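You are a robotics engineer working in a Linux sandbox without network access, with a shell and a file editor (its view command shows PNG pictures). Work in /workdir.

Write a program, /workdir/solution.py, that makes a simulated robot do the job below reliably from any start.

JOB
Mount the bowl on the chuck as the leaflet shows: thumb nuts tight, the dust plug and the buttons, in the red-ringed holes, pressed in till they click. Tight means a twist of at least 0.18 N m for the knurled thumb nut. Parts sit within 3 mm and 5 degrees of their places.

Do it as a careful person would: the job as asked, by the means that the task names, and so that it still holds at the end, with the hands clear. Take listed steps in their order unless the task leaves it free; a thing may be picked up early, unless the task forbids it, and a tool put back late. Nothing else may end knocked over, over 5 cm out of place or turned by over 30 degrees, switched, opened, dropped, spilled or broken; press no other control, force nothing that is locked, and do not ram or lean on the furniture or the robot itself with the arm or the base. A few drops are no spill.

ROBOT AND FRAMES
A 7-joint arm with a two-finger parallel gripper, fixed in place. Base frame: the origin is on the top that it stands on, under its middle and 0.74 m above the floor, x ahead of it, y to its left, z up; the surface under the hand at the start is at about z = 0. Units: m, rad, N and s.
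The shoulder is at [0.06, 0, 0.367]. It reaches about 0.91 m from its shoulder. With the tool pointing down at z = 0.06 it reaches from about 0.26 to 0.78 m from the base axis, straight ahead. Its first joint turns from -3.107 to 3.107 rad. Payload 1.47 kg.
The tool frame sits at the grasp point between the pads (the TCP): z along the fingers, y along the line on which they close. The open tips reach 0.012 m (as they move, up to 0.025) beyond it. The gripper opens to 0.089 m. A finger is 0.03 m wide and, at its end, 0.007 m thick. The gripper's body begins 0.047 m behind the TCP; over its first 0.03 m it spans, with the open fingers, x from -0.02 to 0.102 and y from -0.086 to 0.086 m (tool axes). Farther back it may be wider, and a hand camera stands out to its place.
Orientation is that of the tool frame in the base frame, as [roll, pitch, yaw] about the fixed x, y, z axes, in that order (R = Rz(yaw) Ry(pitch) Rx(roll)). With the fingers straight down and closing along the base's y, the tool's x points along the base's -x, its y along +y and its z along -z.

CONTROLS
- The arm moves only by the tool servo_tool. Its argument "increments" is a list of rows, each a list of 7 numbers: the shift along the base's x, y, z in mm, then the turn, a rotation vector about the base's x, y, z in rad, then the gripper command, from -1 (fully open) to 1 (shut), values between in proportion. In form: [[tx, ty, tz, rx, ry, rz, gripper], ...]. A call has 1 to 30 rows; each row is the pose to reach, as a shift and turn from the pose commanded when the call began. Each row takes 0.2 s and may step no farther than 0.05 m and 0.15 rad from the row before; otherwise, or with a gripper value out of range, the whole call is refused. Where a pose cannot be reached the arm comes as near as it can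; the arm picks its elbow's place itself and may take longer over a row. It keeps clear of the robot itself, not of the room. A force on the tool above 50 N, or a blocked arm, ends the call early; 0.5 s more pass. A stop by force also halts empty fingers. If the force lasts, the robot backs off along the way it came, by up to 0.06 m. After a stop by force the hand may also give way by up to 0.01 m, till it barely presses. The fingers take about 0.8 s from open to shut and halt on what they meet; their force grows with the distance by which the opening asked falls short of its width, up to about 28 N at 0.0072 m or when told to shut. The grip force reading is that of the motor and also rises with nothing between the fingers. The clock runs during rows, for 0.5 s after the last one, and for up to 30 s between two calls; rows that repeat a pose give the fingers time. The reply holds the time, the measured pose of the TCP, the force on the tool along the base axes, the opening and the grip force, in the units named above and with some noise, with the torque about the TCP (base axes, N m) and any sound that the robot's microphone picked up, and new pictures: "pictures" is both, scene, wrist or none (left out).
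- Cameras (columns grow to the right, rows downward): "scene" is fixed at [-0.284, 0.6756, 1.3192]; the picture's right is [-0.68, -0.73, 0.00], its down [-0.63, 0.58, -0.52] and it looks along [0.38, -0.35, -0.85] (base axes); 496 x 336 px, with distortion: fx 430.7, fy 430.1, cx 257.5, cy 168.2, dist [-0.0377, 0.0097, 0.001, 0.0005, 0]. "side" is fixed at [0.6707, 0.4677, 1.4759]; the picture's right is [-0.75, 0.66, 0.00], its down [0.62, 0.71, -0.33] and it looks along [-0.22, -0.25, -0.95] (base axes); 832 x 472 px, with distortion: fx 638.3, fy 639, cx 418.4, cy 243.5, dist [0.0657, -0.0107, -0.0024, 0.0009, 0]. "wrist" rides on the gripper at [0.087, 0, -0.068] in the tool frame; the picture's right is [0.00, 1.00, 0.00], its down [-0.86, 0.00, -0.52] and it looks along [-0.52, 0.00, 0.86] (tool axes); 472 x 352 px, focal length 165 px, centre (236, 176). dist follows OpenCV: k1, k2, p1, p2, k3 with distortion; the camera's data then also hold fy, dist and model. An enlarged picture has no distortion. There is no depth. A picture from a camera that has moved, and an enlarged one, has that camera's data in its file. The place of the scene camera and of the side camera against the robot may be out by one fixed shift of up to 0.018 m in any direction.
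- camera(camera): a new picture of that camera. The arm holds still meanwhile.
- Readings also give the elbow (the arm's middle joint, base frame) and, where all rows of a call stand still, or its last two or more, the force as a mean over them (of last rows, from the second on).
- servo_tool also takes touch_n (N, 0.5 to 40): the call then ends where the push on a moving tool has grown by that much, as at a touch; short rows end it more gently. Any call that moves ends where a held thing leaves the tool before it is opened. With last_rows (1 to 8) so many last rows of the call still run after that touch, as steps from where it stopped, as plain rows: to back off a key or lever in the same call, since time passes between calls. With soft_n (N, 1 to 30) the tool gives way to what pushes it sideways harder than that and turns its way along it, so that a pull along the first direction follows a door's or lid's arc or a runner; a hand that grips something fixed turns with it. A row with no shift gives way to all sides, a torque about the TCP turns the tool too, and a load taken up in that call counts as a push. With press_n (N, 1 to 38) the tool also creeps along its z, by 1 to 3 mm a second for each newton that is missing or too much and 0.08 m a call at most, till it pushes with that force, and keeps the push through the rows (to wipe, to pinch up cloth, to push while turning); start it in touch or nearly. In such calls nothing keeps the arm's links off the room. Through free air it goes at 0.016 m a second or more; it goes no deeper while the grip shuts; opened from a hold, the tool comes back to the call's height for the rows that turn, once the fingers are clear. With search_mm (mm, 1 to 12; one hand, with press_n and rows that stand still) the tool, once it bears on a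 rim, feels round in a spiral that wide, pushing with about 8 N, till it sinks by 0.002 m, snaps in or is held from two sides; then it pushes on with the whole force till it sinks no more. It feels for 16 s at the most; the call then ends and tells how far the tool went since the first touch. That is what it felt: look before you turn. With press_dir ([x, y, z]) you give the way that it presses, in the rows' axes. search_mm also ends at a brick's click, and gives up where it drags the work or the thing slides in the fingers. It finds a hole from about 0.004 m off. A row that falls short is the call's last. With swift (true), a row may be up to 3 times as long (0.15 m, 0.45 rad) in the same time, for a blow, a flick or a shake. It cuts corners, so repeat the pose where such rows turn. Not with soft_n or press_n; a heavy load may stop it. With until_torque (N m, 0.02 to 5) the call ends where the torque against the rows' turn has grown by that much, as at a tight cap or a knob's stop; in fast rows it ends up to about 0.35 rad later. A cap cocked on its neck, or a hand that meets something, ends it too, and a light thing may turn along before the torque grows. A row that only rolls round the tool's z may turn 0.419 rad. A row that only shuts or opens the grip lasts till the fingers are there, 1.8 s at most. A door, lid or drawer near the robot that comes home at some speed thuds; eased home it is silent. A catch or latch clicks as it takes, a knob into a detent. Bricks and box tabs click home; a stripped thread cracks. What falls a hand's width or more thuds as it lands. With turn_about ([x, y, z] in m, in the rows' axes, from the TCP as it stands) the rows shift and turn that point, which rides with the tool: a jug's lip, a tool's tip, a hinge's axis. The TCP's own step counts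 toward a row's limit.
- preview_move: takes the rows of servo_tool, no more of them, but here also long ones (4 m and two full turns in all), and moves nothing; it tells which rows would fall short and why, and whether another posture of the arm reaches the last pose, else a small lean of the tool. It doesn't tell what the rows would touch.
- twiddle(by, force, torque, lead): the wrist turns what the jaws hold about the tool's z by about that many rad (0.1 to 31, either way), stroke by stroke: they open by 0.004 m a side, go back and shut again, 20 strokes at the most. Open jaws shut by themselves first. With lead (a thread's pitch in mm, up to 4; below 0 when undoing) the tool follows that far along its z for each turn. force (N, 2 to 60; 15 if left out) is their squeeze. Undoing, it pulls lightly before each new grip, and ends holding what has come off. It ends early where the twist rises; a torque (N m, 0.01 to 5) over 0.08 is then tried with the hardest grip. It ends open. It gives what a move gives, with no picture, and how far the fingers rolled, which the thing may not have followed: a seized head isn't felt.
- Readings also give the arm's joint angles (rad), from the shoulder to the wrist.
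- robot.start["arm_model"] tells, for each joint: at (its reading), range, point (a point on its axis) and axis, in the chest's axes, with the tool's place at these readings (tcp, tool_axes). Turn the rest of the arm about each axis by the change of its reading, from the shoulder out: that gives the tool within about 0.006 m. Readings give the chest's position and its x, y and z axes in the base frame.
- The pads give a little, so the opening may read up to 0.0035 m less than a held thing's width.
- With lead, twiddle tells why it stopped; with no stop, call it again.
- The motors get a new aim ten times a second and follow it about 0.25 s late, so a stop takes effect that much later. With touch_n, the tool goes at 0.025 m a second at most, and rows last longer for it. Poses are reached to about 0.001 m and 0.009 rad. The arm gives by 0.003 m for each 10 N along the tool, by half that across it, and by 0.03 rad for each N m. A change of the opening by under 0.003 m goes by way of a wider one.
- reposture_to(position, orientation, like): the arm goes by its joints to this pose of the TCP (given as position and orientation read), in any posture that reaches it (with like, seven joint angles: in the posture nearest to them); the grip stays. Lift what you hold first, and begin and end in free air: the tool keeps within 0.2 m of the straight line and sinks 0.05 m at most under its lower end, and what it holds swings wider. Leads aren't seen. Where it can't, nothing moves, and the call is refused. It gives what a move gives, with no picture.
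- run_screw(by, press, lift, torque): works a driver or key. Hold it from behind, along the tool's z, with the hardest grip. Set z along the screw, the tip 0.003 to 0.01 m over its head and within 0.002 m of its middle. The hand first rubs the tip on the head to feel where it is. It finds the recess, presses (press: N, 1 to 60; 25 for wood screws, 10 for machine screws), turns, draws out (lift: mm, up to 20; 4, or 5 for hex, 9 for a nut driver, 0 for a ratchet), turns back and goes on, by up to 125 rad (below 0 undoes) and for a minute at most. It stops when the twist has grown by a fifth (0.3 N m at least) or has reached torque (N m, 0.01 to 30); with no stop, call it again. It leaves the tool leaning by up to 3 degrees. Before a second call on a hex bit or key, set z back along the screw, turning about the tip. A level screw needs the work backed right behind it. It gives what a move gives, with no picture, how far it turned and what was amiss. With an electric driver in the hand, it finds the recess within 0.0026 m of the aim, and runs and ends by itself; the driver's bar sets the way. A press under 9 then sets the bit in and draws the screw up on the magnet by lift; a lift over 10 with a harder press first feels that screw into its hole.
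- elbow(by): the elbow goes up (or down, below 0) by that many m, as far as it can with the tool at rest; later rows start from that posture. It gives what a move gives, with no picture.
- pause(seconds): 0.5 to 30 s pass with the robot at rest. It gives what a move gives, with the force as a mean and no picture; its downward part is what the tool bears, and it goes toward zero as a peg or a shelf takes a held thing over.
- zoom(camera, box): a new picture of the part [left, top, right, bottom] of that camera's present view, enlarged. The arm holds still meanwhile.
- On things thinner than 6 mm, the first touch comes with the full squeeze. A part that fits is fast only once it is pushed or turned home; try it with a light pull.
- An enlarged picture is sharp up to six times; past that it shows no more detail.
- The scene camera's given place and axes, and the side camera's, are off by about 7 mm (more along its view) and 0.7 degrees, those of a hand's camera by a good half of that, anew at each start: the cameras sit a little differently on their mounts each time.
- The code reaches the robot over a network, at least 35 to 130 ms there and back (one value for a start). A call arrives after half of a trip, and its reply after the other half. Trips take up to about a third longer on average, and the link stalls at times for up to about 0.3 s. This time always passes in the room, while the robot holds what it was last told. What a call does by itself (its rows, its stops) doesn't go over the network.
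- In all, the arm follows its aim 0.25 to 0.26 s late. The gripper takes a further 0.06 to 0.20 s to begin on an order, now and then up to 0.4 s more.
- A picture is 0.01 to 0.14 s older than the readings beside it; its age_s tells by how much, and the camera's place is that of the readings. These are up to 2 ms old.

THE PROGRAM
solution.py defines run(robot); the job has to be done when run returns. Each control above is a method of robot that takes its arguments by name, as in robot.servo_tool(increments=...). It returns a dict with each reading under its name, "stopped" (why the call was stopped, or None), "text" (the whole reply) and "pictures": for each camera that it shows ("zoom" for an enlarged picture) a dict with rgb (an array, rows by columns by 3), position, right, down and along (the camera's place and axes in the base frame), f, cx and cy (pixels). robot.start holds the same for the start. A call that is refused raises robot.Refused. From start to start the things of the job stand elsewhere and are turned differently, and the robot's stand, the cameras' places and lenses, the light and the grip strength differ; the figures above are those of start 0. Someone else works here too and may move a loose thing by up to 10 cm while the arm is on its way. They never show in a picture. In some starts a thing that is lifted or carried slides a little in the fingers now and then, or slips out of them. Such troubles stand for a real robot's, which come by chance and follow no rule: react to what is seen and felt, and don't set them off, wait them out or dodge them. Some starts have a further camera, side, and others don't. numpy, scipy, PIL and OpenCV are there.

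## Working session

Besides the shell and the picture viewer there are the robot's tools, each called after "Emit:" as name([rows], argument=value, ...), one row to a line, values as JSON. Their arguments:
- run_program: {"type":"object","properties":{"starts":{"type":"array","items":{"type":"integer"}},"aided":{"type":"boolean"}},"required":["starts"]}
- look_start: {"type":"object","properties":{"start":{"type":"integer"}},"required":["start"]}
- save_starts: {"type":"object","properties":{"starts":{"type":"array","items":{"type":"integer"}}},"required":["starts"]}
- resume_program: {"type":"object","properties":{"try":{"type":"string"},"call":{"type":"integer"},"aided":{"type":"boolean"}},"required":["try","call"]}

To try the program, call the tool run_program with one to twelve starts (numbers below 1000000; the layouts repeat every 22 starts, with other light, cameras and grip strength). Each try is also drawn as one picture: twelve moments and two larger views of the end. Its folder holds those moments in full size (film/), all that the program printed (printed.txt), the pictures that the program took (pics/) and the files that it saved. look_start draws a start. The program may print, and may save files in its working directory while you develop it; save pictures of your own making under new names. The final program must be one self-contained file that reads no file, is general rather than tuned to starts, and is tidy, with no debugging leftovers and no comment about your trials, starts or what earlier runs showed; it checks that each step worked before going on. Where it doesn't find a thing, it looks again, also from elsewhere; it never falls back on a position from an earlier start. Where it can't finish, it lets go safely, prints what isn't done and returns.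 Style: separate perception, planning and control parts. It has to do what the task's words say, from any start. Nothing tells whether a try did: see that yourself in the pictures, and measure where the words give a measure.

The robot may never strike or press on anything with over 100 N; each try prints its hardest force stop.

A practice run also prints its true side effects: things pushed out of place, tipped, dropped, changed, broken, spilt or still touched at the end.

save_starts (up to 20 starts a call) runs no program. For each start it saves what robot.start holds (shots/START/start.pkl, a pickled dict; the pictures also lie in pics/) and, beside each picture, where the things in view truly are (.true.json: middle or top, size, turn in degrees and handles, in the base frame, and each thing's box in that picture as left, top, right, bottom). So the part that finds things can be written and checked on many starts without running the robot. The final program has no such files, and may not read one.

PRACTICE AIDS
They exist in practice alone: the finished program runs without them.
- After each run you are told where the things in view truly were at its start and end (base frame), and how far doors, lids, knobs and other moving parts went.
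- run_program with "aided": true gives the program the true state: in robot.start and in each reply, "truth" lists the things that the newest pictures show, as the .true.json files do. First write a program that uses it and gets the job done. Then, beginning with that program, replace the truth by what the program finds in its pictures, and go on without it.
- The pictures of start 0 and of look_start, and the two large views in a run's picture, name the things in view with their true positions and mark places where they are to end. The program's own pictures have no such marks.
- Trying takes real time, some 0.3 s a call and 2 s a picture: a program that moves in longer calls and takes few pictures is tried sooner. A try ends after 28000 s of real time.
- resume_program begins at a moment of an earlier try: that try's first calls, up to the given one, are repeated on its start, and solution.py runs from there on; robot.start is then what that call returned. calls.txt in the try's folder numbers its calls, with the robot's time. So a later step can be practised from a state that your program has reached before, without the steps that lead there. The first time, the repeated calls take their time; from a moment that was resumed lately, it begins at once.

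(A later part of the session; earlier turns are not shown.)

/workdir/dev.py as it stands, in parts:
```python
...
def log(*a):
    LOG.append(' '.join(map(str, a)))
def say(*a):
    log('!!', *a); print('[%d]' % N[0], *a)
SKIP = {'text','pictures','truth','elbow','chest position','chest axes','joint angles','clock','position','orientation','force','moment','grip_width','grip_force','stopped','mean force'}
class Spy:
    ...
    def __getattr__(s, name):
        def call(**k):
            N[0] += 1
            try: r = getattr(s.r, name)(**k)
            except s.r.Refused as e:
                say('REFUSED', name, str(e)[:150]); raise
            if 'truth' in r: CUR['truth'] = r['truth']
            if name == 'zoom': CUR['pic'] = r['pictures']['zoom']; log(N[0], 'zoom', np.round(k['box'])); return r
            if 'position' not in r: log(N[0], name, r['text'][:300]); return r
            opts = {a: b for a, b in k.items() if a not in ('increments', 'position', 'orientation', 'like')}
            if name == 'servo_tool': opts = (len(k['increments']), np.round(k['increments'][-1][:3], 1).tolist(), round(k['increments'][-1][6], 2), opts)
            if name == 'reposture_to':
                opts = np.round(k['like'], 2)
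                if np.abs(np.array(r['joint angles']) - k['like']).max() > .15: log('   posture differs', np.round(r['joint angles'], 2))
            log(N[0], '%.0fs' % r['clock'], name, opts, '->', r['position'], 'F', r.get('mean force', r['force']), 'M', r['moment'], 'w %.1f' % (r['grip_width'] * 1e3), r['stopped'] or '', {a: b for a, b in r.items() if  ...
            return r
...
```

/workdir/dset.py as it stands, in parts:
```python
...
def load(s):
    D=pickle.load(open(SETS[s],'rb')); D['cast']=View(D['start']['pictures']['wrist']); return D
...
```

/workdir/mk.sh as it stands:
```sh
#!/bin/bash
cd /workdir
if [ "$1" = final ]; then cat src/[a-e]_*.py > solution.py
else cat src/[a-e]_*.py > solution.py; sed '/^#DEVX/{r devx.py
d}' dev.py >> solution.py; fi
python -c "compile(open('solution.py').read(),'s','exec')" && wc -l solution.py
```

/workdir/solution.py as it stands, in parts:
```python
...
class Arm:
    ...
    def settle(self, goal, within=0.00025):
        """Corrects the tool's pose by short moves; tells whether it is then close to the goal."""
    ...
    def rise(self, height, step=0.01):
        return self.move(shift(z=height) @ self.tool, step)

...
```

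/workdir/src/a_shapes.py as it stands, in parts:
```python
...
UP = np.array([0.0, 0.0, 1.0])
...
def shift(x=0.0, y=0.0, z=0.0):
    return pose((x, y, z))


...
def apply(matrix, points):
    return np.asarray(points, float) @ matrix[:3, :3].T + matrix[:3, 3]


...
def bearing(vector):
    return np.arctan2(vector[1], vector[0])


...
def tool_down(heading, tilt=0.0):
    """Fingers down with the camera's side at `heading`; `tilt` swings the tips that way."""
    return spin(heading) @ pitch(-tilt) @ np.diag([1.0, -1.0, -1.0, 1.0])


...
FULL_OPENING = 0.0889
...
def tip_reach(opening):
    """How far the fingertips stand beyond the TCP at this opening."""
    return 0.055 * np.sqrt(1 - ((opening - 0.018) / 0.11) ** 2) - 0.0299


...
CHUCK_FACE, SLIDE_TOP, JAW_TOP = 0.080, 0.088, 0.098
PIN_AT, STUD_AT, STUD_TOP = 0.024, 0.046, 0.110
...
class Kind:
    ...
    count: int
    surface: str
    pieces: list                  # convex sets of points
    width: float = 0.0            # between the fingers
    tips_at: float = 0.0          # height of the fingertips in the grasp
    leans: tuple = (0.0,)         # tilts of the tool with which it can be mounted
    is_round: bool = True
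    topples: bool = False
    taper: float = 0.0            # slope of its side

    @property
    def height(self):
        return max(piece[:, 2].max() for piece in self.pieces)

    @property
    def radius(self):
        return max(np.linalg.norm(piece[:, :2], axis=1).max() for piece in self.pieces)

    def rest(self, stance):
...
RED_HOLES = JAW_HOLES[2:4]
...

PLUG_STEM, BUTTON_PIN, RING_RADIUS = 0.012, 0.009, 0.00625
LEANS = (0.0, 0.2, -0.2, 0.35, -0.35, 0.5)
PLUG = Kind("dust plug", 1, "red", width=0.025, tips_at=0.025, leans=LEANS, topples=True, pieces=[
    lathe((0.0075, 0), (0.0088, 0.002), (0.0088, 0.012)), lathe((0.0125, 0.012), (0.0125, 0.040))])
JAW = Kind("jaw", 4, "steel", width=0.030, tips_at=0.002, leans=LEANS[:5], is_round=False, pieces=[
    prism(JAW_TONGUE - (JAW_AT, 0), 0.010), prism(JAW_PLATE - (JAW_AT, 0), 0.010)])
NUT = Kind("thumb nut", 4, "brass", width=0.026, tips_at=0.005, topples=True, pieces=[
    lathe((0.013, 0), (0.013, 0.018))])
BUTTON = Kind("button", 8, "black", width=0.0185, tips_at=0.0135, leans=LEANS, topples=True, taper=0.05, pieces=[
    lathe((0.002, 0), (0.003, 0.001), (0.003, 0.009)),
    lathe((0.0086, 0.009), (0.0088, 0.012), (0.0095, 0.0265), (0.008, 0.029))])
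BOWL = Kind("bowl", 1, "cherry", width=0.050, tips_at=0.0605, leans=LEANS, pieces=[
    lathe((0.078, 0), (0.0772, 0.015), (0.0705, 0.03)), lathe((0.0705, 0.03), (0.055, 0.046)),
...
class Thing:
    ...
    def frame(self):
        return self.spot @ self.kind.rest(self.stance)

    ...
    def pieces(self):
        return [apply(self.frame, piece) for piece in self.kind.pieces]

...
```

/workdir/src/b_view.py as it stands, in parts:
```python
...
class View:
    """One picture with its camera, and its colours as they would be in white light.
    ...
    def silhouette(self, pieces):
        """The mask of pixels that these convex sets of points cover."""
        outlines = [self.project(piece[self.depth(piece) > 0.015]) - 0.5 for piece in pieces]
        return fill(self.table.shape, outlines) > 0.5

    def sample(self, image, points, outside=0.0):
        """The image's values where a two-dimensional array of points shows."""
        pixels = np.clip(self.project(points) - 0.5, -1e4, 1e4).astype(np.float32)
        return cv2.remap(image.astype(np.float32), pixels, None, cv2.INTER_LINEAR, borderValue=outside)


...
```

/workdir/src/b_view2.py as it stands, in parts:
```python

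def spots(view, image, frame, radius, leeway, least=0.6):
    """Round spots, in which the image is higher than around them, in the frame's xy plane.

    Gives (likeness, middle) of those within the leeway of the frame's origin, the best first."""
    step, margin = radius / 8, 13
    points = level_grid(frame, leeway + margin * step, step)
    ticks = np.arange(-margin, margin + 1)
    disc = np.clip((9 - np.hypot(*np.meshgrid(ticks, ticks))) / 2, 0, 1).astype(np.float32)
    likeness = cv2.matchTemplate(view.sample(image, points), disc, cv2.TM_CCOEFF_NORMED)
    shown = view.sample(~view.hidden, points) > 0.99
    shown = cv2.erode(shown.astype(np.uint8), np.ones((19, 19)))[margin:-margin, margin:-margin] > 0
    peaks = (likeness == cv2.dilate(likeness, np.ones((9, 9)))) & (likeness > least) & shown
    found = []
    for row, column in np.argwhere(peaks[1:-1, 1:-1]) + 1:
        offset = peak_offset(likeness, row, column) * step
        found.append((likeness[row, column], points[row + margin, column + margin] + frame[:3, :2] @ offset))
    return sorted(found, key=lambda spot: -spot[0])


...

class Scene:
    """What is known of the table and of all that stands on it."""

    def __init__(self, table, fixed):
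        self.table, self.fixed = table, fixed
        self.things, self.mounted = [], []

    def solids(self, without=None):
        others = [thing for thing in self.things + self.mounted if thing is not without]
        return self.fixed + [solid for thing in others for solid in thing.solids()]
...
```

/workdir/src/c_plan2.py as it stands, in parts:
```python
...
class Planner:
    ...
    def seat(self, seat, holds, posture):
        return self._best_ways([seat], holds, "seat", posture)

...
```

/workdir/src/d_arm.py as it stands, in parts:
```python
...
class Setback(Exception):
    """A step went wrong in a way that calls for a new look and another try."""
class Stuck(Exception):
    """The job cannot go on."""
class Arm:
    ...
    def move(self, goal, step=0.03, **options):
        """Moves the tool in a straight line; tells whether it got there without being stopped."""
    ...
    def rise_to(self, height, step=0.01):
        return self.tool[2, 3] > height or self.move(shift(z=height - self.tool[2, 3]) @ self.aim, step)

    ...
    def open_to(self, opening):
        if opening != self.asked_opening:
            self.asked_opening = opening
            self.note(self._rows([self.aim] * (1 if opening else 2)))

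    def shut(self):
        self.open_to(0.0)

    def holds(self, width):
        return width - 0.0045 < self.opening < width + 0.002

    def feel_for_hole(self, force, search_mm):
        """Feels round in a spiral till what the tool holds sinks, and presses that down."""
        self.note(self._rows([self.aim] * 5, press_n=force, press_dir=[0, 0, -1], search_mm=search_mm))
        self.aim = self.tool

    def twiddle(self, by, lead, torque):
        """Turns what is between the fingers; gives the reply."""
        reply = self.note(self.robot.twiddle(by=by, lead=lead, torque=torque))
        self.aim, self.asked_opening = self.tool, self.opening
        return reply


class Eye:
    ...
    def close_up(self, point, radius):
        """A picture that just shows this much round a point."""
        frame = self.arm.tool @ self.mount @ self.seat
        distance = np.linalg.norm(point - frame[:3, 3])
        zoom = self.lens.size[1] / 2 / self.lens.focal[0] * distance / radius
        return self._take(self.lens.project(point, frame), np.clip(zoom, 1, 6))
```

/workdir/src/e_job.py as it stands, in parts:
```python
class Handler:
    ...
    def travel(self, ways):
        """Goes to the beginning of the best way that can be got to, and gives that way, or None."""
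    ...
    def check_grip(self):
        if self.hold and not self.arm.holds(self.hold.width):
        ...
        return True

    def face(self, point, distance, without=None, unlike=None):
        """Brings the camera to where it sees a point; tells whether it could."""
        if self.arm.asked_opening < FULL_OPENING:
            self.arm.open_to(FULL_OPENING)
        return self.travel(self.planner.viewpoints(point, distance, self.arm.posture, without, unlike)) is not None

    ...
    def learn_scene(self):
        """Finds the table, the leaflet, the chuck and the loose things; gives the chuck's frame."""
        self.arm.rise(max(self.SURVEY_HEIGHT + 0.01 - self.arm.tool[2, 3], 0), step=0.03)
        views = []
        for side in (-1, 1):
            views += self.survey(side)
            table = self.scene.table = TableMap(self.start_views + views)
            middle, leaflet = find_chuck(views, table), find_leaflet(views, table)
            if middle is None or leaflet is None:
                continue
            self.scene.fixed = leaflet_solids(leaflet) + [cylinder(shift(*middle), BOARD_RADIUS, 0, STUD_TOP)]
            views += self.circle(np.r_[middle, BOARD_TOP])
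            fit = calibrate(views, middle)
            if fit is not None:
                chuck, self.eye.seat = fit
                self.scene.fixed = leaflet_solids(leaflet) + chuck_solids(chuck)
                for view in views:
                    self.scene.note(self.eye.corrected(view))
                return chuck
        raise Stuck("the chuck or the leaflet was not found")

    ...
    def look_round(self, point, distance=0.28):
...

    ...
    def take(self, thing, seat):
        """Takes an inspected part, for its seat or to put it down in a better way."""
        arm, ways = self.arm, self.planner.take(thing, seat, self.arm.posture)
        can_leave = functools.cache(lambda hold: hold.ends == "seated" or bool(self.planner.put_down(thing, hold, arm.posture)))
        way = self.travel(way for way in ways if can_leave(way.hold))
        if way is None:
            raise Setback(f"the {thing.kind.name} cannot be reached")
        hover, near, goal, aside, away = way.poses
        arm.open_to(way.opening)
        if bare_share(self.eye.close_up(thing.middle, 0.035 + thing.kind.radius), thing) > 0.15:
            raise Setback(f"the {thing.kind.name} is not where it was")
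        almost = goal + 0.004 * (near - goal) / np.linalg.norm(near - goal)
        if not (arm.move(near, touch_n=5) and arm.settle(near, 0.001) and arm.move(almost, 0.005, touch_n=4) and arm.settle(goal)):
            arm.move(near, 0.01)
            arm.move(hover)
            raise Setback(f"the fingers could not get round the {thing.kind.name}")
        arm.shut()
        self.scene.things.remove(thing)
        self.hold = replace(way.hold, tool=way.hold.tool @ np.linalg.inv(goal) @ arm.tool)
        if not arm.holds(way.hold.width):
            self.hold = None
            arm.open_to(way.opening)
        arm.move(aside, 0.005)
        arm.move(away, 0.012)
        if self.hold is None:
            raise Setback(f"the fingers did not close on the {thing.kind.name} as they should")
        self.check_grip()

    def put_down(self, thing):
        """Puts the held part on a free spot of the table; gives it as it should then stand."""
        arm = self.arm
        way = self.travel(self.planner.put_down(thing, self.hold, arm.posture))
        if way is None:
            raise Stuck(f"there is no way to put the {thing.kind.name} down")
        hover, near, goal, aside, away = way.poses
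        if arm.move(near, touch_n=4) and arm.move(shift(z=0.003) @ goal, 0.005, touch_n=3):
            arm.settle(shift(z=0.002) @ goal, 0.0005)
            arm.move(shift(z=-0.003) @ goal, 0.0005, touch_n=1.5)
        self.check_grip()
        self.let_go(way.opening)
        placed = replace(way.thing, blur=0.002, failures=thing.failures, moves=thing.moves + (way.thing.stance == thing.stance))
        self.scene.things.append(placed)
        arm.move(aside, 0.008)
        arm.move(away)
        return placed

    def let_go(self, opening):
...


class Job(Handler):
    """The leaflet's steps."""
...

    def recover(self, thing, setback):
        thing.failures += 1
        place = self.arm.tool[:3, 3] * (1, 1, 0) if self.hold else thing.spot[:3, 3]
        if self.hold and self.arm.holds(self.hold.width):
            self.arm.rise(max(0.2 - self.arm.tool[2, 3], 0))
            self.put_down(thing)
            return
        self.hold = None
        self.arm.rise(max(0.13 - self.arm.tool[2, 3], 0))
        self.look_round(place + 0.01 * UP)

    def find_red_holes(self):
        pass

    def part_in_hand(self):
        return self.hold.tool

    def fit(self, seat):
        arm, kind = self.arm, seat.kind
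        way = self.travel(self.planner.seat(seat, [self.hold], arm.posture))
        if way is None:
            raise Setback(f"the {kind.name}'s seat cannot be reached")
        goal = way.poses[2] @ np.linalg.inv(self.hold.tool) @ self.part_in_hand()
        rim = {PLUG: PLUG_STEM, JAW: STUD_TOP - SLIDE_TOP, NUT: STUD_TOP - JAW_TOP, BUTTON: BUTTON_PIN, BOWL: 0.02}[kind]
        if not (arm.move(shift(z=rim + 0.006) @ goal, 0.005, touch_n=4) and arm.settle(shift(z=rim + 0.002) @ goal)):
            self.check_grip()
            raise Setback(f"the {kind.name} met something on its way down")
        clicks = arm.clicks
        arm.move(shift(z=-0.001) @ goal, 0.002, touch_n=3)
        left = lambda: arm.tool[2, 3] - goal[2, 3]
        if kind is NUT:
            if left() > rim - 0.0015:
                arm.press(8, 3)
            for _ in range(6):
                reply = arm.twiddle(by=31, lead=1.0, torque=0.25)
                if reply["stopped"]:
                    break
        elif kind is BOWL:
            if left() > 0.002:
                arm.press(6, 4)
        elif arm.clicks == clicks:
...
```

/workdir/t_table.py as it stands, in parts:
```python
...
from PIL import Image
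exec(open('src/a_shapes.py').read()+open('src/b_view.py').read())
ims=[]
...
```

```bash
cd /workdir && python - <<'E'
def sub(f,a,b):
    s=open(f).read(); assert s.count(a)==1,(f,a,s.count(a)); open(f,'w').write(s.replace(a,b))
A='src/a_shapes.py'
sub(A,'''    taper: float = 0.0            # slope of its side
''','''    taper: float = 0.0            # slope of its side
    lead_in: float = 0.0          # how far over its seat it first meets the chuck
''')
sub(A,'tips_at=0.025, leans=LEANS, topples=True, pieces','tips_at=0.025, leans=LEANS, topples=True, lead_in=PLUG_STEM, pieces')
sub(A,'leans=LEANS[:5], is_round=False, pieces','leans=LEANS[:5], is_round=False, lead_in=STUD_TOP - SLIDE_TOP, pieces')
sub(A,'tips_at=0.005, topples=True, pieces','tips_at=0.005, topples=True, lead_in=STUD_TOP - JAW_TOP, pieces')
sub(A,'topples=True, taper=0.05, pieces','topples=True, taper=0.05, lead_in=BUTTON_PIN, pieces')
sub(A,'tips_at=0.0605, leans=LEANS, pieces','tips_at=0.0605, leans=LEANS, lead_in=0.02, pieces')
sub(A,'PLUG_STEM, BUTTON_PIN, RING_RADIUS = 0.012, 0.009, 0.00625','PLUG_STEM, BUTTON_PIN, THREAD_PITCH = 0.012, 0.009, 0.0015\nHOLE_RADIUS, RING_RADIUS = 0.0033, 0.00625')
B='src/b_view2.py'
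sub(B,'''def spots(view, image, frame, radius, leeway, least=0.6):
    """Round spots, in which''','''def spots(view, image, frame, radius, leeway, least=0.6, bore=0.0):
    """Round spots, or rings with a bore, in which''')
sub(B,'''    disc = np.clip((9 - np.hypot(*np.meshgrid(ticks, ticks))) / 2, 0, 1).astype(np.float32)
''','''    outward = np.hypot(*np.meshgrid(ticks, ticks))
    disc = np.clip((9 - outward) / 2, 0, 1) - np.clip((bore / step + 1 - outward) / 2, 0, 1) * (bore > 0)
''')
sub(B,"cv2.matchTemplate(view.sample(image, points), disc, cv2.TM_CCOEFF_NORMED)","cv2.matchTemplate(view.sample(image, points), disc.astype(np.float32), cv2.TM_CCOEFF_NORMED)")
sub(B,'''class Scene:
''','''def red_rings(view, jaw, leeway):
    """The middles of the red rings that show on a jaw with about this frame."""
    redness = np.clip(view.red, 0.1, 0.6)
    rings = []
    for hole in RED_HOLES:
        found = spots(view, redness, jaw @ shift(*hole), RING_RADIUS, leeway, bore=HOLE_RADIUS + 0.0005)
        rings.append(found[0][1] if found else None)
    return rings


def coverage(view, thing):
    """How much of a thing's outline, as far as the view shows it, has its colour."""
    outline = view.silhouette(thing.pieces()) & ~view.hidden
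    return view.surfaces[thing.kind.surface][outline].sum() / max(outline.sum(), 1)


class Scene:
''')
J='src/e_job.py'
sub(J,"self.arm.rise(max(self.SURVEY_HEIGHT + 0.01 - self.arm.tool[2, 3], 0), step=0.03)","self.arm.rise_to(self.SURVEY_HEIGHT + 0.01, step=0.03)")
sub(J,'''        if self.arm.asked_opening < FULL_OPENING:
            self.arm.open_to(FULL_OPENING)
''','''        self.arm.open_to(FULL_OPENING)
''')
sub(J,'''        almost = goal + 0.004 * (near - goal) / np.linalg.norm(near - goal)
        if not (arm.move(near, touch_n=5) and arm.settle(near, 0.001) and arm.move(almost, 0.005, touch_n=4) and arm.settle(goal)):
''','''        if not (arm.move(near, touch_n=5) and arm.move(goal, 0.005, touch_n=4)):
''')
sub(J,'''            arm.settle(shift(z=0.002) @ goal, 0.0005)
            arm.move(shift(z=-0.003) @ goal, 0.0005, touch_n=1.5)
''','''            arm.move(shift(z=-0.005) @ goal, 0.0005, touch_n=1.5)
''')
s=open(J).read()
s=s[:s.index('    def recover(self')]+'''    def recover(self, thing, setback):
        thing.failures += 1
        place = self.arm.tool[:3, 3] * (1, 1, 0) if self.hold else thing.spot[:3, 3]
        if self.hold and self.arm.holds(self.hold.width):
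            self.arm.rise_to(0.2)
            self.put_down(thing)
            return
        self.hold = None
        self.arm.rise_to(0.13)
        self.look_round(place + 0.01 * UP)

    def find_red_holes(self):
        """Puts the buttons' seats into the red rings, and the bowl's in the middle of them."""
        jaws, buttons = ([seat for seat in self.seats if seat.kind is kind] for kind in (JAW, BUTTON))
        for jaw, pair in zip(jaws, zip(buttons[::2], buttons[1::2])):
            for button, ring in zip(pair, self.look_at_rings(jaw)):
                button.spot = shift(*ring - BUTTON_PIN * UP)
        self.seats[-1].spot[:2, 3] = np.mean([button.spot[:2, 3] for button in buttons], 0)

    def look_at_rings(self, jaw):
        """The middles of the red rings of a jaw on its seat."""
        middle, sight = apply(jaw.frame, RED_HOLES.mean(0)), None
        for _ in range(3):
            if not self.face(middle, 0.15, jaw, sight):
                break
            view = self.eye.close_up(middle, 0.05)
            rings = red_rings(view, jaw.frame, 0.004)
            if all(ring is not None for ring in rings):
                return rings
            sight = (middle - view.position) / np.linalg.norm(middle - view.position)
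        raise Setback("the jaw's red rings are not where they belong")

    def has_slid(self):
        return False

    def hover_over(self, seat):
        """Carries the held part to over its seat, and gives the way down for the part as it now sits."""
        for _ in range(3):
            way = self.travel(self.planner.seat(seat, [self.hold], self.arm.posture))
            if way is None:
                break
            if not self.has_slid():
                return way
        raise Setback(f"the {seat.kind.name} cannot be brought over its seat")

    def insert(self, kind, goal):
        """Lowers the held part onto its stud or into its hole; tells whether it went in."""
        arm, clicks = self.arm, self.arm.clicks
        left = kind.lead_in - 0.001 if kind is NUT else 0.002

        def is_in():
            self.check_grip()
            return arm.tool[2, 3] - goal[2, 3] < left or arm.clicks > clicks

        if not arm.move(shift(z=kind.lead_in + 0.003) @ goal, 0.005, touch_n=4):
            return False
        arm.move(shift(z=-0.003) @ goal, 0.002, touch_n=3)
        for _ in range(2):
            if not is_in():
                arm.feel_for_hole(12 if kind in (PLUG, JAW, BUTTON) else 8, 4)
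        if kind in (PLUG, BUTTON) and is_in() and arm.clicks == clicks:
            arm.move(shift(z=-0.008) @ goal, 0.001, touch_n=15)
        return is_in()

    def tighten(self):
        """Screws the held nut down till it is tight; tells whether it got tight."""
        self.hold = None
        for _ in range(5):
            stopped = self.arm.twiddle(by=31, lead=1000 * THREAD_PITCH, torque=0.25)["stopped"]
            if stopped:
                return "torque" in stopped
        return False

    def press_top(self, seat, force):
        """Presses on a mounted part with the shut fingertips; gives how far it stands over its seat."""
        arm, top = self.arm, seat.frame[2, 3] + seat.kind.height
        arm.shut()
        goal = shift(*seat.frame[:2, 3], top + tip_reach(0)) @ tool_down(bearing(arm.tool[:, 0]))
        start = shift(z=arm.aim[2, 3] - goal[2, 3]) @ goal
        arm.move(start)
        if arm.move(shift(z=0.004) @ goal, 0.005, touch_n=4):
            arm.move(shift(z=-0.002 - 0.0004 * force) @ goal, 0.001, touch_n=force)
        excess = arm.tool[2, 3] - goal[2, 3]
        arm.move(start, 0.015)
        return excess

    def fit(self, seat):
        """Brings the held part to its seat, makes it fast there, and checks that it is."""
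        arm, kind, clicks = self.arm, seat.kind, self.arm.clicks
        for _ in range(2):
            way = self.hover_over(seat)
            if self.insert(kind, way.poses[2]):
                break
            arm.move(shift(z=way.poses[4][2, 3] - arm.aim[2, 3]) @ arm.aim, 0.004)
        else:
            raise Setback(f"the {kind.name} does not go onto its seat")
        if kind is NUT and not self.tighten():
            raise Stuck("the thumb nut does not get tight")
        self.let_go(kind.width + 0.008 if kind is NUT else way.opening)
        arm.move(shift(z=0.025) @ arm.aim, 0.008)
        arm.rise_to(way.poses[4][2, 3], 0.03)
        if kind is NUT and abs(self.press_top(seat, 3)) > 0.0015:
            raise Stuck("the thumb nut is not down on its jaw")
        if kind in (PLUG, BUTTON) and arm.clicks == clicks:
            self.press_top(seat, 30)
            if arm.clicks == clicks:
                raise Stuck(f"the {kind.name} does not click")
        self.confirm(seat)
        self.scene.mounted.append(seat)

    def confirm(self, seat):
        if seat.kind is JAW:
            self.look_at_rings(seat)
        else:
            self.arm.open_to(FULL_OPENING)
            coverage(self.eye.close_up(seat.middle, 0.02 + seat.kind.radius), seat)


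def run(robot):
    try:
        Job(robot).run()
    except Stuck as trouble:
        print("Not done:", trouble)
'''
open(J,'w').write(s)
sub('dev.py',"SKIP = {","SKIP = {\"joints allow a turn about the tool's z of\",")
sub('dev.py',"r['stopped'] or '', {a: b for a, b in r.items() if a not in SKIP} or '')","(r['stopped'] or '')[:75], {a: b for a, b in r.items() if a not in SKIP and not a.startswith('stopped')} or '')")
sub('dev.py',"log(N[0], 'zoom', np.round(k['box']))","log(N[0], 'zoom', np.round(k['box']), r.get('position'))")
E
cat > devx.py <<'E'
def keep(tag, job, *more):
    DATA.append(dict(tag=tag, pic=CUR['pic'], tool=job.arm.tool.copy(), opening=job.arm.opening, cam=job.eye.mount @ job.eye.seat,
                     cast=job.eye.lens.cast, level=job.eye.lens.level, truth=CUR.get('truth'), call=N[0], more=more))
_slid = Job.has_slid
def has_slid(self):
    k = self.hold.kind; F = self.arm.tool @ np.linalg.inv(self.hold.tool)
    self.eye.close_up(apply(F, (0, 0, k.height / 2)), 1.1 * k.radius + 0.012)
    keep('hand', self, k.name, self.hold.tool.copy())
    return _slid(self)
Job.has_slid = has_slid
_cov = coverage
def coverage(view, thing):
    c = _cov(view, thing); log('   coverage %.2f' % c); keep('seat', CUR['job'], thing.kind.name, thing.frame); return c
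_rr = red_rings
def red_rings(view, jaw, leeway):
    r = _rr(view, jaw, leeway); log('   rings', [None if x is None else np.round(1e3 * (apply(np.linalg.inv(jaw), x) - h)[:2], 1) for x, h in zip(r, RED_HOLES)]); keep('rings', CUR['job'], jaw); return r
_pt = Job.press_top
def press_top(self, seat, force):
    e = _pt(self, seat, force); log('   top excess %.1f' % (e * 1e3)); return e
Job.press_top = press_top
_ins = Job.insert
def insert(self, kind, goal):
    n = N[0]; ok = _ins(self, kind, goal); log('   insert', kind.name, ok, 'calls', N[0] - n, 'off', np.round(1e3 * (self.arm.tool - goal)[:3, 3], 1))
    if not ok: say('insert failed', kind.name)
    return ok
Job.insert = insert
E
./mk.sh && python - <<'E'
import os; os.chdir('/workdir')
from dset import *
D=pickle.load(open('runs/020_start1/data.pkl','rb'))
class L: pass
for d in D:
    if d[1]!='jaw': continue
    l=L(); l.cast=d[7]; l.level=4.4
    v=View(d[2],l); v.frame=v.given@d[6]; F=d[3]@np.linalg.inv(d[4])
    print([spots(v,np.clip(v.red,.1,.6),F@shift(*h),RING_RADIUS,.006,bore=.0038)[0][0] for h in RED_HOLES],[1e3*(apply(np.linalg.inv(F),x)-h) for x,h in zip(red_rings(v,F,.006),RED_HOLES)])
print(tip_reach(0),tip_reach(.026))
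E
```

```text
1743 solution.py
[np.float32(0.9804827), np.float32(0.96282434)] [array([0.0331, 1.7064, 0.    ]), array([-0.0736,  2.2328,  0.    ])]
[np.float32(0.9622823), np.float32(0.94399625)] [array([-1.0199, -0.953 ,  0.    ]), array([-1.2053, -0.2728,  0.    ])]
[np.float32(0.9761653), np.float32(0.9617593)] [array([-2.9983, -0.1034, -0.    ]), array([-3.3437,  0.4813,  0.    ])]
[np.float32(0.95264137), np.float32(0.9808496)] [array([-3.1725, -0.0847,  0.    ]), array([-3.1501,  0.8729,  0.    ])]
0.024358639865002144 0.02495435260760991
```

Emit:
run_program(starts=[1,2,4,7], aided=true)

```text
start 1: the program ran to its end; ended at 1326 s after 532 calls; force stops 0; side effects: none; picture: runs/021_start1/film.png
truly, at the start (base frame, m): bowl jaw middle [0.224, 0.166, 0.005], turned 123.0 degrees; bowl jaw middle [0.333, 0.393, 0.005], turned -84.0 degrees; bowl jaw middle [0.438, 0.159, 0.005], turned -71.0 degrees; bowl jaw middle [0.486, 0.36, 0.005], turned -1.0 degrees; upturned cherry bowl middle [0.433, -0.341, 0.035], turned -98.0 degrees; red dust plug middle [0.399, -0.202, 0.02], turned -26.0 degrees; knurled thumb nut middle [0.624, -0.31, 0.009], turned -10.0 degrees; rubber button middle [0.458, -0.15, 0.015], turned -125.0 degrees; rubber button middle [0.087, -0.511, 0.015], turned -81.0 degrees; knurled thumb nut middle [0.464, -0.015, 0.009], turned 164.0 degrees; rubber button middle [0.075, -0.324, 0.015], turned 10.0 degrees; rubber button middle [0.305, -0.333, 0.015], turned 102.0 degrees; knurled thumb nut middle [0.355, -0.567, 0.009], turned -19.0 degrees; rubber button middle [0.506, -0.207, 0.015], turned -59.0 degrees; rubber button middle [0.552, -0.283, 0.015], turned 148.0 degrees; knurled thumb nut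 middle [0.582, -0.212, 0.009], turned 21.0 degrees
truly, at the end (base frame, m): bowl jaw middle [0.399, -0.08, 0.093], turned -90.0 degrees; bowl jaw middle [0.329, -0.149, 0.093], turned 179.0 degrees; bowl jaw middle [0.33, -0.011, 0.093], turned 0.0 degrees; bowl jaw middle [0.261, -0.08, 0.093], turned 89.0 degrees; upturned cherry bowl middle [0.433, -0.341, 0.035], turned -98.0 degrees; red dust plug middle [0.33, -0.08, 0.088], turned -11.0 degrees; knurled thumb nut middle [0.633, -0.331, 0.013], turned 22.0 degrees; rubber button middle [0.458, -0.15, 0.015], turned -125.0 degrees; rubber button middle [0.087, -0.511, 0.015], turned -81.0 degrees; knurled thumb nut middle [0.284, -0.08, 0.107], turned 74.0 degrees; rubber button middle [0.075, -0.324, 0.015], turned 10.0 degrees; rubber button middle [0.305, -0.333, 0.015], turned 102.0 degrees; knurled thumb nut middle [0.33, -0.034, 0.107], turned -30.0 degrees; rubber button middle [0.506, -0.207, 0.015], turned -59.0 degrees; rubber button middle [0.552, -0.283, 0.015], turned 148.0 degrees; knurled thumb nut middle [0.376, -0.08, 0.107], turned 61.0 degrees
[265] setback: the thumb nut is not in the fingers thumb nut upright [ 0.6247 -0.3106]
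[278] setback: the thumb nut is not where it was thumb nut lying [ 0.634  -0.3328]
[321] setback: what was taken for a thumb nut is none thumb nut upright [0.1603 0.4403]
[368] setback: the thumb nut is not where it was thumb nut lying [ 0.6352 -0.3312]
[379] setback: what was taken for a thumb nut is none thumb nut lying [ 0.6352 -0.3312]
[391] setback: the thumb nut is not where it was thumb nut lying [ 0.6332 -0.3312]
[402] setback: what was taken for a thumb nut is none thumb nut lying [ 0.6332 -0.3312]
[414] setback: the thumb nut is not where it was thumb nut lying [ 0.6332 -0.3321]
[429] setback: the thumb nut is not where it was thumb nut lying [ 0.6336 -0.3321]
[440] setback: what was taken for a thumb nut is none thumb nut lying [ 0.6336 -0.3321]
[452] setback: the thumb nut is not where it was thumb nut lying [ 0.6339 -0.3317]
[463] setback: what was taken for a thumb nut is none thumb nut lying [ 0.6339 -0.3317]
[475] setback: the thumb nut is not where it was thumb nut lying [ 0.6335 -0.3312]
[486] setback: what was taken for a thumb nut is none thumb nut lying [ 0.6335 -0.3312]
[498] setback: the thumb nut is not where it was thumb nut lying [ 0.6336 -0.3315]
[513] setback: the thumb nut is not where it was thumb nut lying [ 0.6328 -0.3324]
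[528] setback: the thumb nut is not where it was thumb nut lying [ 0.6338 -0.3319]
[532] STUCK a thumb nut could not be mounted
calls 532 real 1656s cpu 86s

start 2: the program ran to its end; ended at 1349 s after 354 calls; force stops 0; side effects: bj button1 is still touched; picture: runs/021_start2/film.png
truly, at the start (base frame, m): bowl jaw middle [0.227, 0.09, 0.005], turned -21.0 degrees; bowl jaw middle [0.212, 0.271, 0.005], turned -150.0 degrees; bowl jaw middle [0.389, 0.083, 0.005], turned -92.0 degrees; bowl jaw middle [0.401, 0.313, 0.005], turned -177.0 degrees; upturned cherry bowl middle [0.388, -0.52, 0.035], turned -85.0 degrees; red dust plug middle [0.385, -0.272, 0.02], turned 43.0 degrees; knurled thumb nut middle [0.42, -0.085, 0.009], turned 160.0 degrees; rubber button middle [0.258, -0.465, 0.015], turned -7.0 degrees; rubber button middle [0.188, -0.327, 0.015], turned 140.0 degrees; knurled thumb nut middle [0.457, -0.374, 0.009], turned -151.0 degrees; rubber button middle [0.375, -0.337, 0.015], turned -109.0 degrees; rubber button middle [0.215, -0.659, 0.015], turned -75.0 degrees; knurled thumb nut middle [0.521, -0.356, 0.009], turned 76.0 degrees; rubber button middle [0.374, -0.404, 0.015], turned -78.0 degrees; rubber button middle [0.026, -0.457, 0.015], turned 10.0 degrees; knurled thumb nut middle [0.583, -0.424, 0.009], turned 139.0 degrees
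truly, at the end (base frame, m): bowl jaw middle [0.28, -0.249, 0.093], turned 180.0 degrees; bowl jaw middle [0.28, -0.111, 0.093], turned 0.0 degrees; bowl jaw middle [0.349, -0.181, 0.093], turned -91.0 degrees; bowl jaw middle [0.211, -0.18, 0.093], turned 90.0 degrees; upturned cherry bowl middle [0.388, -0.52, 0.035], turned -85.0 degrees; red dust plug middle [0.28, -0.18, 0.088], turned 13.0 degrees; knurled thumb nut middle [0.28, -0.226, 0.107], turned -49.0 degrees; rubber button middle [0.258, -0.465, 0.015], turned -7.0 degrees; rubber button middle [0.189, -0.328, 0.144], turned 140.0 degrees; knurled thumb nut middle [0.326, -0.18, 0.107], turned -94.0 degrees; rubber button middle [0.375, -0.337, 0.015], turned -109.0 degrees; rubber button middle [0.215, -0.659, 0.015], turned -75.0 degrees; knurled thumb nut middle [0.28, -0.134, 0.107], turned 69.0 degrees; rubber button middle [0.374, -0.404, 0.015], turned -78.0 degrees; rubber button middle [0.026, -0.457, 0.015], turned 10.0 degrees; knurled thumb nut middle [0.234, -0.18, 0.107], turned -170.0 degrees
[349] REFUSED reposture_to it found no way there; nothing moved
[350] REFUSED reposture_to it found no way there; nothing moved
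[351] REFUSED reposture_to it found no way there; nothing moved
[352] REFUSED reposture_to it found no way there; nothing moved
[353] REFUSED reposture_to it found no way there; nothing moved
[354] REFUSED reposture_to it found no way there; nothing moved
[354] STUCK there is no way to put the button down
calls 354 real 1593s cpu 48s

start 4: the program ran to its end; ended at 154 s after 105 calls; force stops 0; side effects: bj plug is still touched; picture: runs/021_start4/film.png
truly, at the start (base frame, m): bowl jaw middle [0.189, 0.222, 0.005], turned -91.0 degrees; bowl jaw middle [0.079, 0.43, 0.005], turned -43.0 degrees; bowl jaw middle [0.406, 0.259, 0.005], turned -137.0 degrees; bowl jaw middle [0.362, 0.437, 0.005], turned -91.0 degrees; upturned cherry bowl middle [0.42, -0.27, 0.035], turned -90.0 degrees; red dust plug middle [0.2, -0.414, 0.02], turned 121.0 degrees; knurled thumb nut middle [0.639, -0.235, 0.009], turned 152.0 degrees; rubber button middle [0.354, -0.128, 0.015], turned -177.0 degrees; rubber button middle [0.052, -0.25, 0.015], turned 88.0 degrees; knurled thumb nut middle [0.493, -0.026, 0.009], turned -97.0 degrees; rubber button middle [0.147, -0.088, 0.015], turned -26.0 degrees; rubber button middle [0.358, -0.083, 0.015], turned 32.0 degrees; knurled thumb nut middle [0.493, 0.036, 0.009], turned 50.0 degrees; rubber button middle [0.267, -0.403, 0.015], turned 90.0 degrees; rubber button middle [0.439, -0.024, 0.009], turned 40.0 degrees; knurled thumb nut middle [0.53, 0.144, 0.009], turned -64.0 degrees
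truly, at the end (base frame, m): bowl jaw middle [0.189, 0.222, 0.005], turned -91.0 degrees; bowl jaw middle [0.079, 0.43, 0.005], turned -43.0 degrees; bowl jaw middle [0.406, 0.259, 0.005], turned -137.0 degrees; bowl jaw middle [0.362, 0.437, 0.005], turned -91.0 degrees; upturned cherry bowl middle [0.42, -0.27, 0.035], turned -90.0 degrees; red dust plug middle [0.33, 0.068, 0.17], turned -164.0 degrees; knurled thumb nut middle [0.639, -0.235, 0.009], turned 152.0 degrees; rubber button middle [0.354, -0.128, 0.015], turned -177.0 degrees; knurled thumb nut middle [0.493, -0.026, 0.009], turned -97.0 degrees; rubber button middle [0.147, -0.088, 0.015], turned -26.0 degrees; rubber button middle [0.358, -0.083, 0.015], turned 32.0 degrees; knurled thumb nut middle [0.493, 0.036, 0.009], turned 50.0 degrees; rubber button middle [0.267, -0.403, 0.015], turned 90.0 degrees; rubber button middle [0.439, -0.024, 0.009], turned 40.0 degrees; knurled thumb nut middle [0.53, 0.144, 0.009], turned -64.0 degrees; rubber button middle [0.423, -0.081, 0.015], turned -8.0 degrees
[96] insert failed dust plug
[103] insert failed dust plug
[104] setback: the dust plug does not go onto its seat dust plug upright [ 0.2004 -0.4144]
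[105] STUCK there is no way to put the dust plug down
calls 105 real 205s cpu 24s

start 7: the program ran to its end; ended at 174 s after 120 calls; force stops 0; side effects: bj button3 is still touched; picture: runs/021_start7/film.png
truly, at the start (base frame, m): bowl jaw middle [0.178, 0.312, 0.005], turned 28.0 degrees; bowl jaw middle [0.158, 0.497, 0.005], turned 158.0 degrees; bowl jaw middle [0.365, 0.357, 0.005], turned -1.0 degrees; bowl jaw middle [0.456, 0.553, 0.005], turned -98.0 degrees; upturned cherry bowl middle [0.564, -0.326, 0.035], turned -117.0 degrees; red dust plug middle [0.216, -0.064, 0.013], turned 153.0 degrees; knurled thumb nut middle [0.451, 0.174, 0.009], turned 9.0 degrees; rubber button middle [0.065, -0.313, 0.015], turned 77.0 degrees; rubber button middle [0.396, -0.277, 0.015], turned 81.0 degrees; knurled thumb nut middle [0.465, -0.07, 0.009], turned 25.0 degrees; rubber button middle [0.435, -0.183, 0.015], turned -145.0 degrees; rubber button middle [0.213, -0.008, 0.015], turned -137.0 degrees; knurled thumb nut middle [0.387, 0.226, 0.009], turned -91.0 degrees; rubber button middle [0.137, -0.233, 0.015], turned -48.0 degrees; rubber button middle [0.36, -0.113, 0.015], turned 164.0 degrees; knurled thumb nut middle [0.548, 0.015, 0.009], turned 83.0 degrees
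truly, at the end (base frame, m): bowl jaw middle [0.178, 0.312, 0.005], turned 28.0 degrees; bowl jaw middle [0.158, 0.497, 0.005], turned 158.0 degrees; bowl jaw middle [0.365, 0.357, 0.005], turned -1.0 degrees; bowl jaw middle [0.456, 0.553, 0.005], turned -98.0 degrees; upturned cherry bowl middle [0.564, -0.326, 0.035], turned -117.0 degrees; red dust plug middle [0.216, -0.064, 0.013], turned 153.0 degrees; knurled thumb nut middle [0.561, -0.141, 0.009], turned -22.0 degrees; rubber button middle [0.065, -0.313, 0.015], turned 77.0 degrees; rubber button middle [0.396, -0.277, 0.015], turned 81.0 degrees; knurled thumb nut middle [0.465, -0.07, 0.009], turned 25.0 degrees; rubber button middle [0.435, -0.183, 0.015], turned -145.0 degrees; rubber button middle [0.32, -0.337, 0.146], turned -105.0 degrees; knurled thumb nut middle [0.387, 0.226, 0.009], turned -91.0 degrees; rubber button middle [0.137, -0.233, 0.015], turned -48.0 degrees; rubber button middle [0.36, -0.113, 0.015], turned 164.0 degrees; knurled thumb nut middle [0.548, 0.015, 0.009], turned 83.0 degrees
[115] REFUSED reposture_to it found no way there; nothing moved
[116] REFUSED reposture_to it found no way there; nothing moved
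[117] REFUSED reposture_to it found no way there; nothing moved
[118] REFUSED reposture_to it found no way there; nothing moved
[119] REFUSED reposture_to it found no way there; nothing moved
[120] REFUSED reposture_to it found no way there; nothing moved
[120] STUCK there is no way to put the button down
calls 120 real 217s cpu 29s
```

```bash
cd /workdir; cat > lg.sh <<'E'
#!/bin/bash
# lg.sh run from to [width]
awk -v a=$2 -v b=$3 '{ if ($1 ~ /^[0-9]+$/) n=$1; if (n>=a && n<=b) print }' runs/$1/log.txt | grep -v ' zoom ' | sed "s/servo_tool //; s/reposture_to/rep/; s/'touch_n': /t/; s/the force on the tool changed by as much as was asked.*the com/TOUCH/; s/stopped in row/row/; s/, {})/)/; s/'press_dir': \[0, 0, -1\], //; s/ M \[[^]]*\]//; s/, /,/g" | cut -c1-${4:-190}
E
chmod +x lg.sh; grep -m2 zoom runs/021_start4/log.txt; ./lg.sh 021_start4 80 105; echo; ./lg.sh 021_start7 105 116; echo; ./lg.sh 021_start2 340 350
```

```text
3 zoom [  0.   0. 281. 210.] None
4 zoom [191.   0. 472. 210.] None
80 96s rep [-1.25  0.32 -0.    2.36  0.    0.46  2.52] -> [0.1981,-0.4179,0.1098] F [-0.2,0.3,-0.1] w 89.0  
== take dust plug upright [ 0.2004 -0.4144]
83 99s rep [-1.24  0.27 -0.    2.37  0.    0.5   2.42] -> [0.2002,-0.4146,0.1242] F [0.2,-0.1,0.3] w 89.0  
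   way: ends seated cost 0.0 tilt 0.00 open 16 goal [ 0.2004 -0.4144  0.05  ]
84 101s (1,[0.0,0.0,0.0],0.08) -> [0.2,-0.4148,0.1243] F [0.04,0.05,-0.16] w 40.8  
86 103s (2,[0.0,-0.0,-33.9],0.08,{t5}) -> [0.2004,-0.4152,0.0903] F [-0.2,0.6,0.3] w 40.8  
87 105s (8,[0.0,0.0,-40.0],0.08,{t4}) -> [0.2007,-0.4147,0.0502] F [0.4,-0.2,0.4] w 40.8  
88 106s (2,[0.0,0.0,0.0],1.0) -> [0.2007,-0.4145,0.0502] F [0.04,0.1,0.25] w 24.8  
89 109s (8,[0.0,0.0,40.0],1.0) -> [0.2006,-0.4143,0.09] F [0.1,0.1,-0.4] w 24.8  
90 110s (6,[0.0,0.0,60.5],1.0) -> [0.2004,-0.4139,0.1503] F [-0.3,0.5,0.7] w 24.8  
== fit dust plug upright [0.33   0.0699]
91 113s rep [ 0.25 -0.44  0.    2.88 -0.    0.7   2.61] -> [0.3296,0.0703,0.1954] F [0.8,0.2,-0.3] w 24.8  
   way: ends seated cost 2.0 tilt 0.00 open 16 goal [0.3301 0.0702 0.1182]
93 116s (13,[0.0,0.0,-62.5],1.0,{t4}) -> [0.33,0.0705,0.1337] F [0.2,-0.9,-0.2] w 24.8  
94 119s (9,[0.0,0.0,-18.0],1.0,{t3}) -> [0.3298,0.0696,0.1217] F [0.2,-0.1,0.9] w 24.8 row 8: the force on the tool changed by as much as was asked; th 
95 123s (5,[0.0,0.0,0.0],1.0,{'press_n': 12,'search_mm': 4}) -> [0.3301,0.0693,0.1217] F [-2.25,0.19,7.72] w 24.8 row 5: it sank and bears again,or is held from two sides; the c {'the tool w
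96 129s (5,[0.0,0.0,0.0],1.0,{'press_n': 12,'search_mm': 4}) -> [0.33,0.0691,0.1217] F [-1.87,0.21,8.04] w 24.8 row 5: it sank and bears again,or is held from two sides; the c {'the tool wen
   insert dust plug False calls 4 off [-0.1 -1.1  3.5]
!! insert failed dust plug
97 132s (12,[0.0,0.0,47.3],1.0) -> [0.3307,0.0697,0.1687] F [0.4,0.1,0.6] w 24.8  
98 133s rep [ 0.25 -0.44  0.    2.88 -0.    0.7   2.61] -> [0.3306,0.0698,0.1959] F [0.6,0.9,-0.1] w 24.8  
   way: ends seated cost 1.5 tilt 0.00 open 16 goal [0.3301 0.0702 0.1182]
100 136s (13,[0.0,0.0,-62.5],1.0,{t4}) -> [0.3299,0.07,0.1332] F [0.2,-0.4,-0.2] w 24.8  
101 138s (9,[0.0,0.0,-18.0],1.0,{t3}) -> [0.3301,0.0703,0.122] F [-1.1,-0.3,0.3] w 24.8 row 7: the force on the tool changed by as much as was asked; th 
102 144s (5,[0.0,0.0,0.0],1.0,{'press_n': 12,'search_mm': 4}) -> [0.3305,0.0692,0.1217] F [-1.47,-0.04,8.21] w 24.8 row 5: it sank and bears again,or is held from two sides; the c {'the tool
103 149s (5,[0.0,0.0,0.0],1.0,{'press_n': 12,'search_mm': 4}) -> [0.3305,0.0689,0.1219] F [-1.83,0.44,8.01] w 24.8 row 5: it sank and bears again,or is held from two sides; the c {'the tool 
   insert dust plug False calls 4 off [ 0.4 -1.3  3.7]
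!! insert failed dust plug
104 152s (12,[0.0,0.0,47.1],1.0) -> [0.3305,0.0684,0.1694] F [-0.7,0.7,0.2] w 24.8  
!! setback: the dust plug does not go onto its seat dust plug upright [ 0.2004 -0.4144]
105 154s (4,[0.0,0.0,30.6],1.0) -> [0.33,0.0677,0.1998] F [-0.7,-0.2,0.0] w 24.8  
== put_down seated
   no way
!! STUCK there is no way to put the dust plug down

105 156s rep [-0.72  0.22  0.96  2.71  2.7  -0.6   0.13] -> [0.2071,-0.0123,0.1275] F [-0.6,0.4,0.3] w 88.7  
   way: ends upright cost 7.5 tilt 0.25 open 16 goal [ 0.207  -0.0116  0.0415]
106 158s (1,[0.0,0.0,0.0],0.22) -> [0.2071,-0.0122,0.1275] F [0.1,0.09,-0.07] w 33.8  
108 160s (2,[0.0,0.0,-45.9],0.22,{t5}) -> [0.2073,-0.0122,0.0806] F [-0.3,-0.5,-0.1] w 33.8  
109 163s (9,[0.0,0.0,-40.0],0.22,{t4}) -> [0.2068,-0.011,0.0422] F [-0.2,-0.6,-0.3] w 33.8  
110 164s (2,[0.0,0.0,0.0],1.0) -> [0.2067,-0.0113,0.042] F [-0.03,-0.09,0.11] w 18.5  
111 167s (9,[0.0,0.0,40.0],1.0) -> [0.2062,-0.0119,0.0819] F [-0.2,-0.6,0.8] w 18.5  
112 169s (6,[0.0,0.0,60.5],1.0) -> [0.2071,-0.0118,0.1434] F [-0.1,-0.2,-0.2] w 18.5  
== put_down upright
113 170s rep [-0.88  0.05  1.04  2.68  2.93 -0.68 -0.18] -> [0.2066,-0.0121,0.1599] F [-0.4,-0.4,0.4] w 18.5  
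114 173s rep [-1.16  0.12  0.52  2.61  1.47 -0.26 -0.09] -> [0.3063,-0.3384,0.1716] F [1.0,0.0,-1.0] w 18.5  
!! REFUSED rep it found no way there; nothing moved
!! REFUSED rep it found no way there; nothing moved
!! REFUSED rep it found no way there; nothing moved
!! REFUSED rep it found no way there; nothing moved
!! REFUSED rep it found no way there; nothing moved
!! REFUSED rep it found no way there; nothing moved
   no way
!! STUCK there is no way to put the button down

340 1335s rep [-1.33  0.01  0.1   2.76  0.81  0.31  1.4 ] -> [0.175,-0.3241,0.1282] F [0.0,0.6,0.2] w 88.6  
   way: ends lying cost 2.2 tilt -0.27 open 7 goal [ 0.1748 -0.3236  0.0307]
341 1336s (1,[0.0,0.0,0.0],0.43) -> [0.1751,-0.3239,0.1281] F [-0.13,0.07,0.03] w 25.6  
343 1339s (2,[0.0,-0.0,-57.4],0.43,{t5}) -> [0.1753,-0.3241,0.0702] F [-1.1,0.4,-0.5] w 25.6  
344 1342s (8,[0.0,0.0,-40.0],0.43,{t4}) -> [0.1747,-0.3237,0.0309] F [-0.3,1.0,0.3] w 25.6  
345 1343s (2,[0.0,0.0,0.0],1.0) -> [0.1747,-0.3238,0.031] F [0.04,0.18,0.23] w 17.9  
346 1345s (8,[0.0,0.0,40.0],1.0) -> [0.1746,-0.3232,0.0703] F [-1.3,0.1,-0.1] w 17.9  
347 1347s (6,[0.0,0.0,60.5],1.0) -> [0.1753,-0.3232,0.1311] F [0.2,0.8,-0.5] w 17.9  
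== put_down lying
348 1348s rep [-1.27 -0.13 -0.01  2.78  0.61  0.41  1.58] -> [0.1745,-0.3239,0.1595] F [0.1,-0.4,-0.1] w 17.9  
!! REFUSED rep it found no way there; nothing moved
!! REFUSED rep it found no way there; nothing moved
!! REFUSED rep it found no way there; nothing moved
!! REFUSED rep it found no way there; nothing moved
!! REFUSED rep it found no way there; nothing moved
!! REFUSED rep it found no way there; nothing moved
   no way
!! STUCK there is no way to put the button down
```

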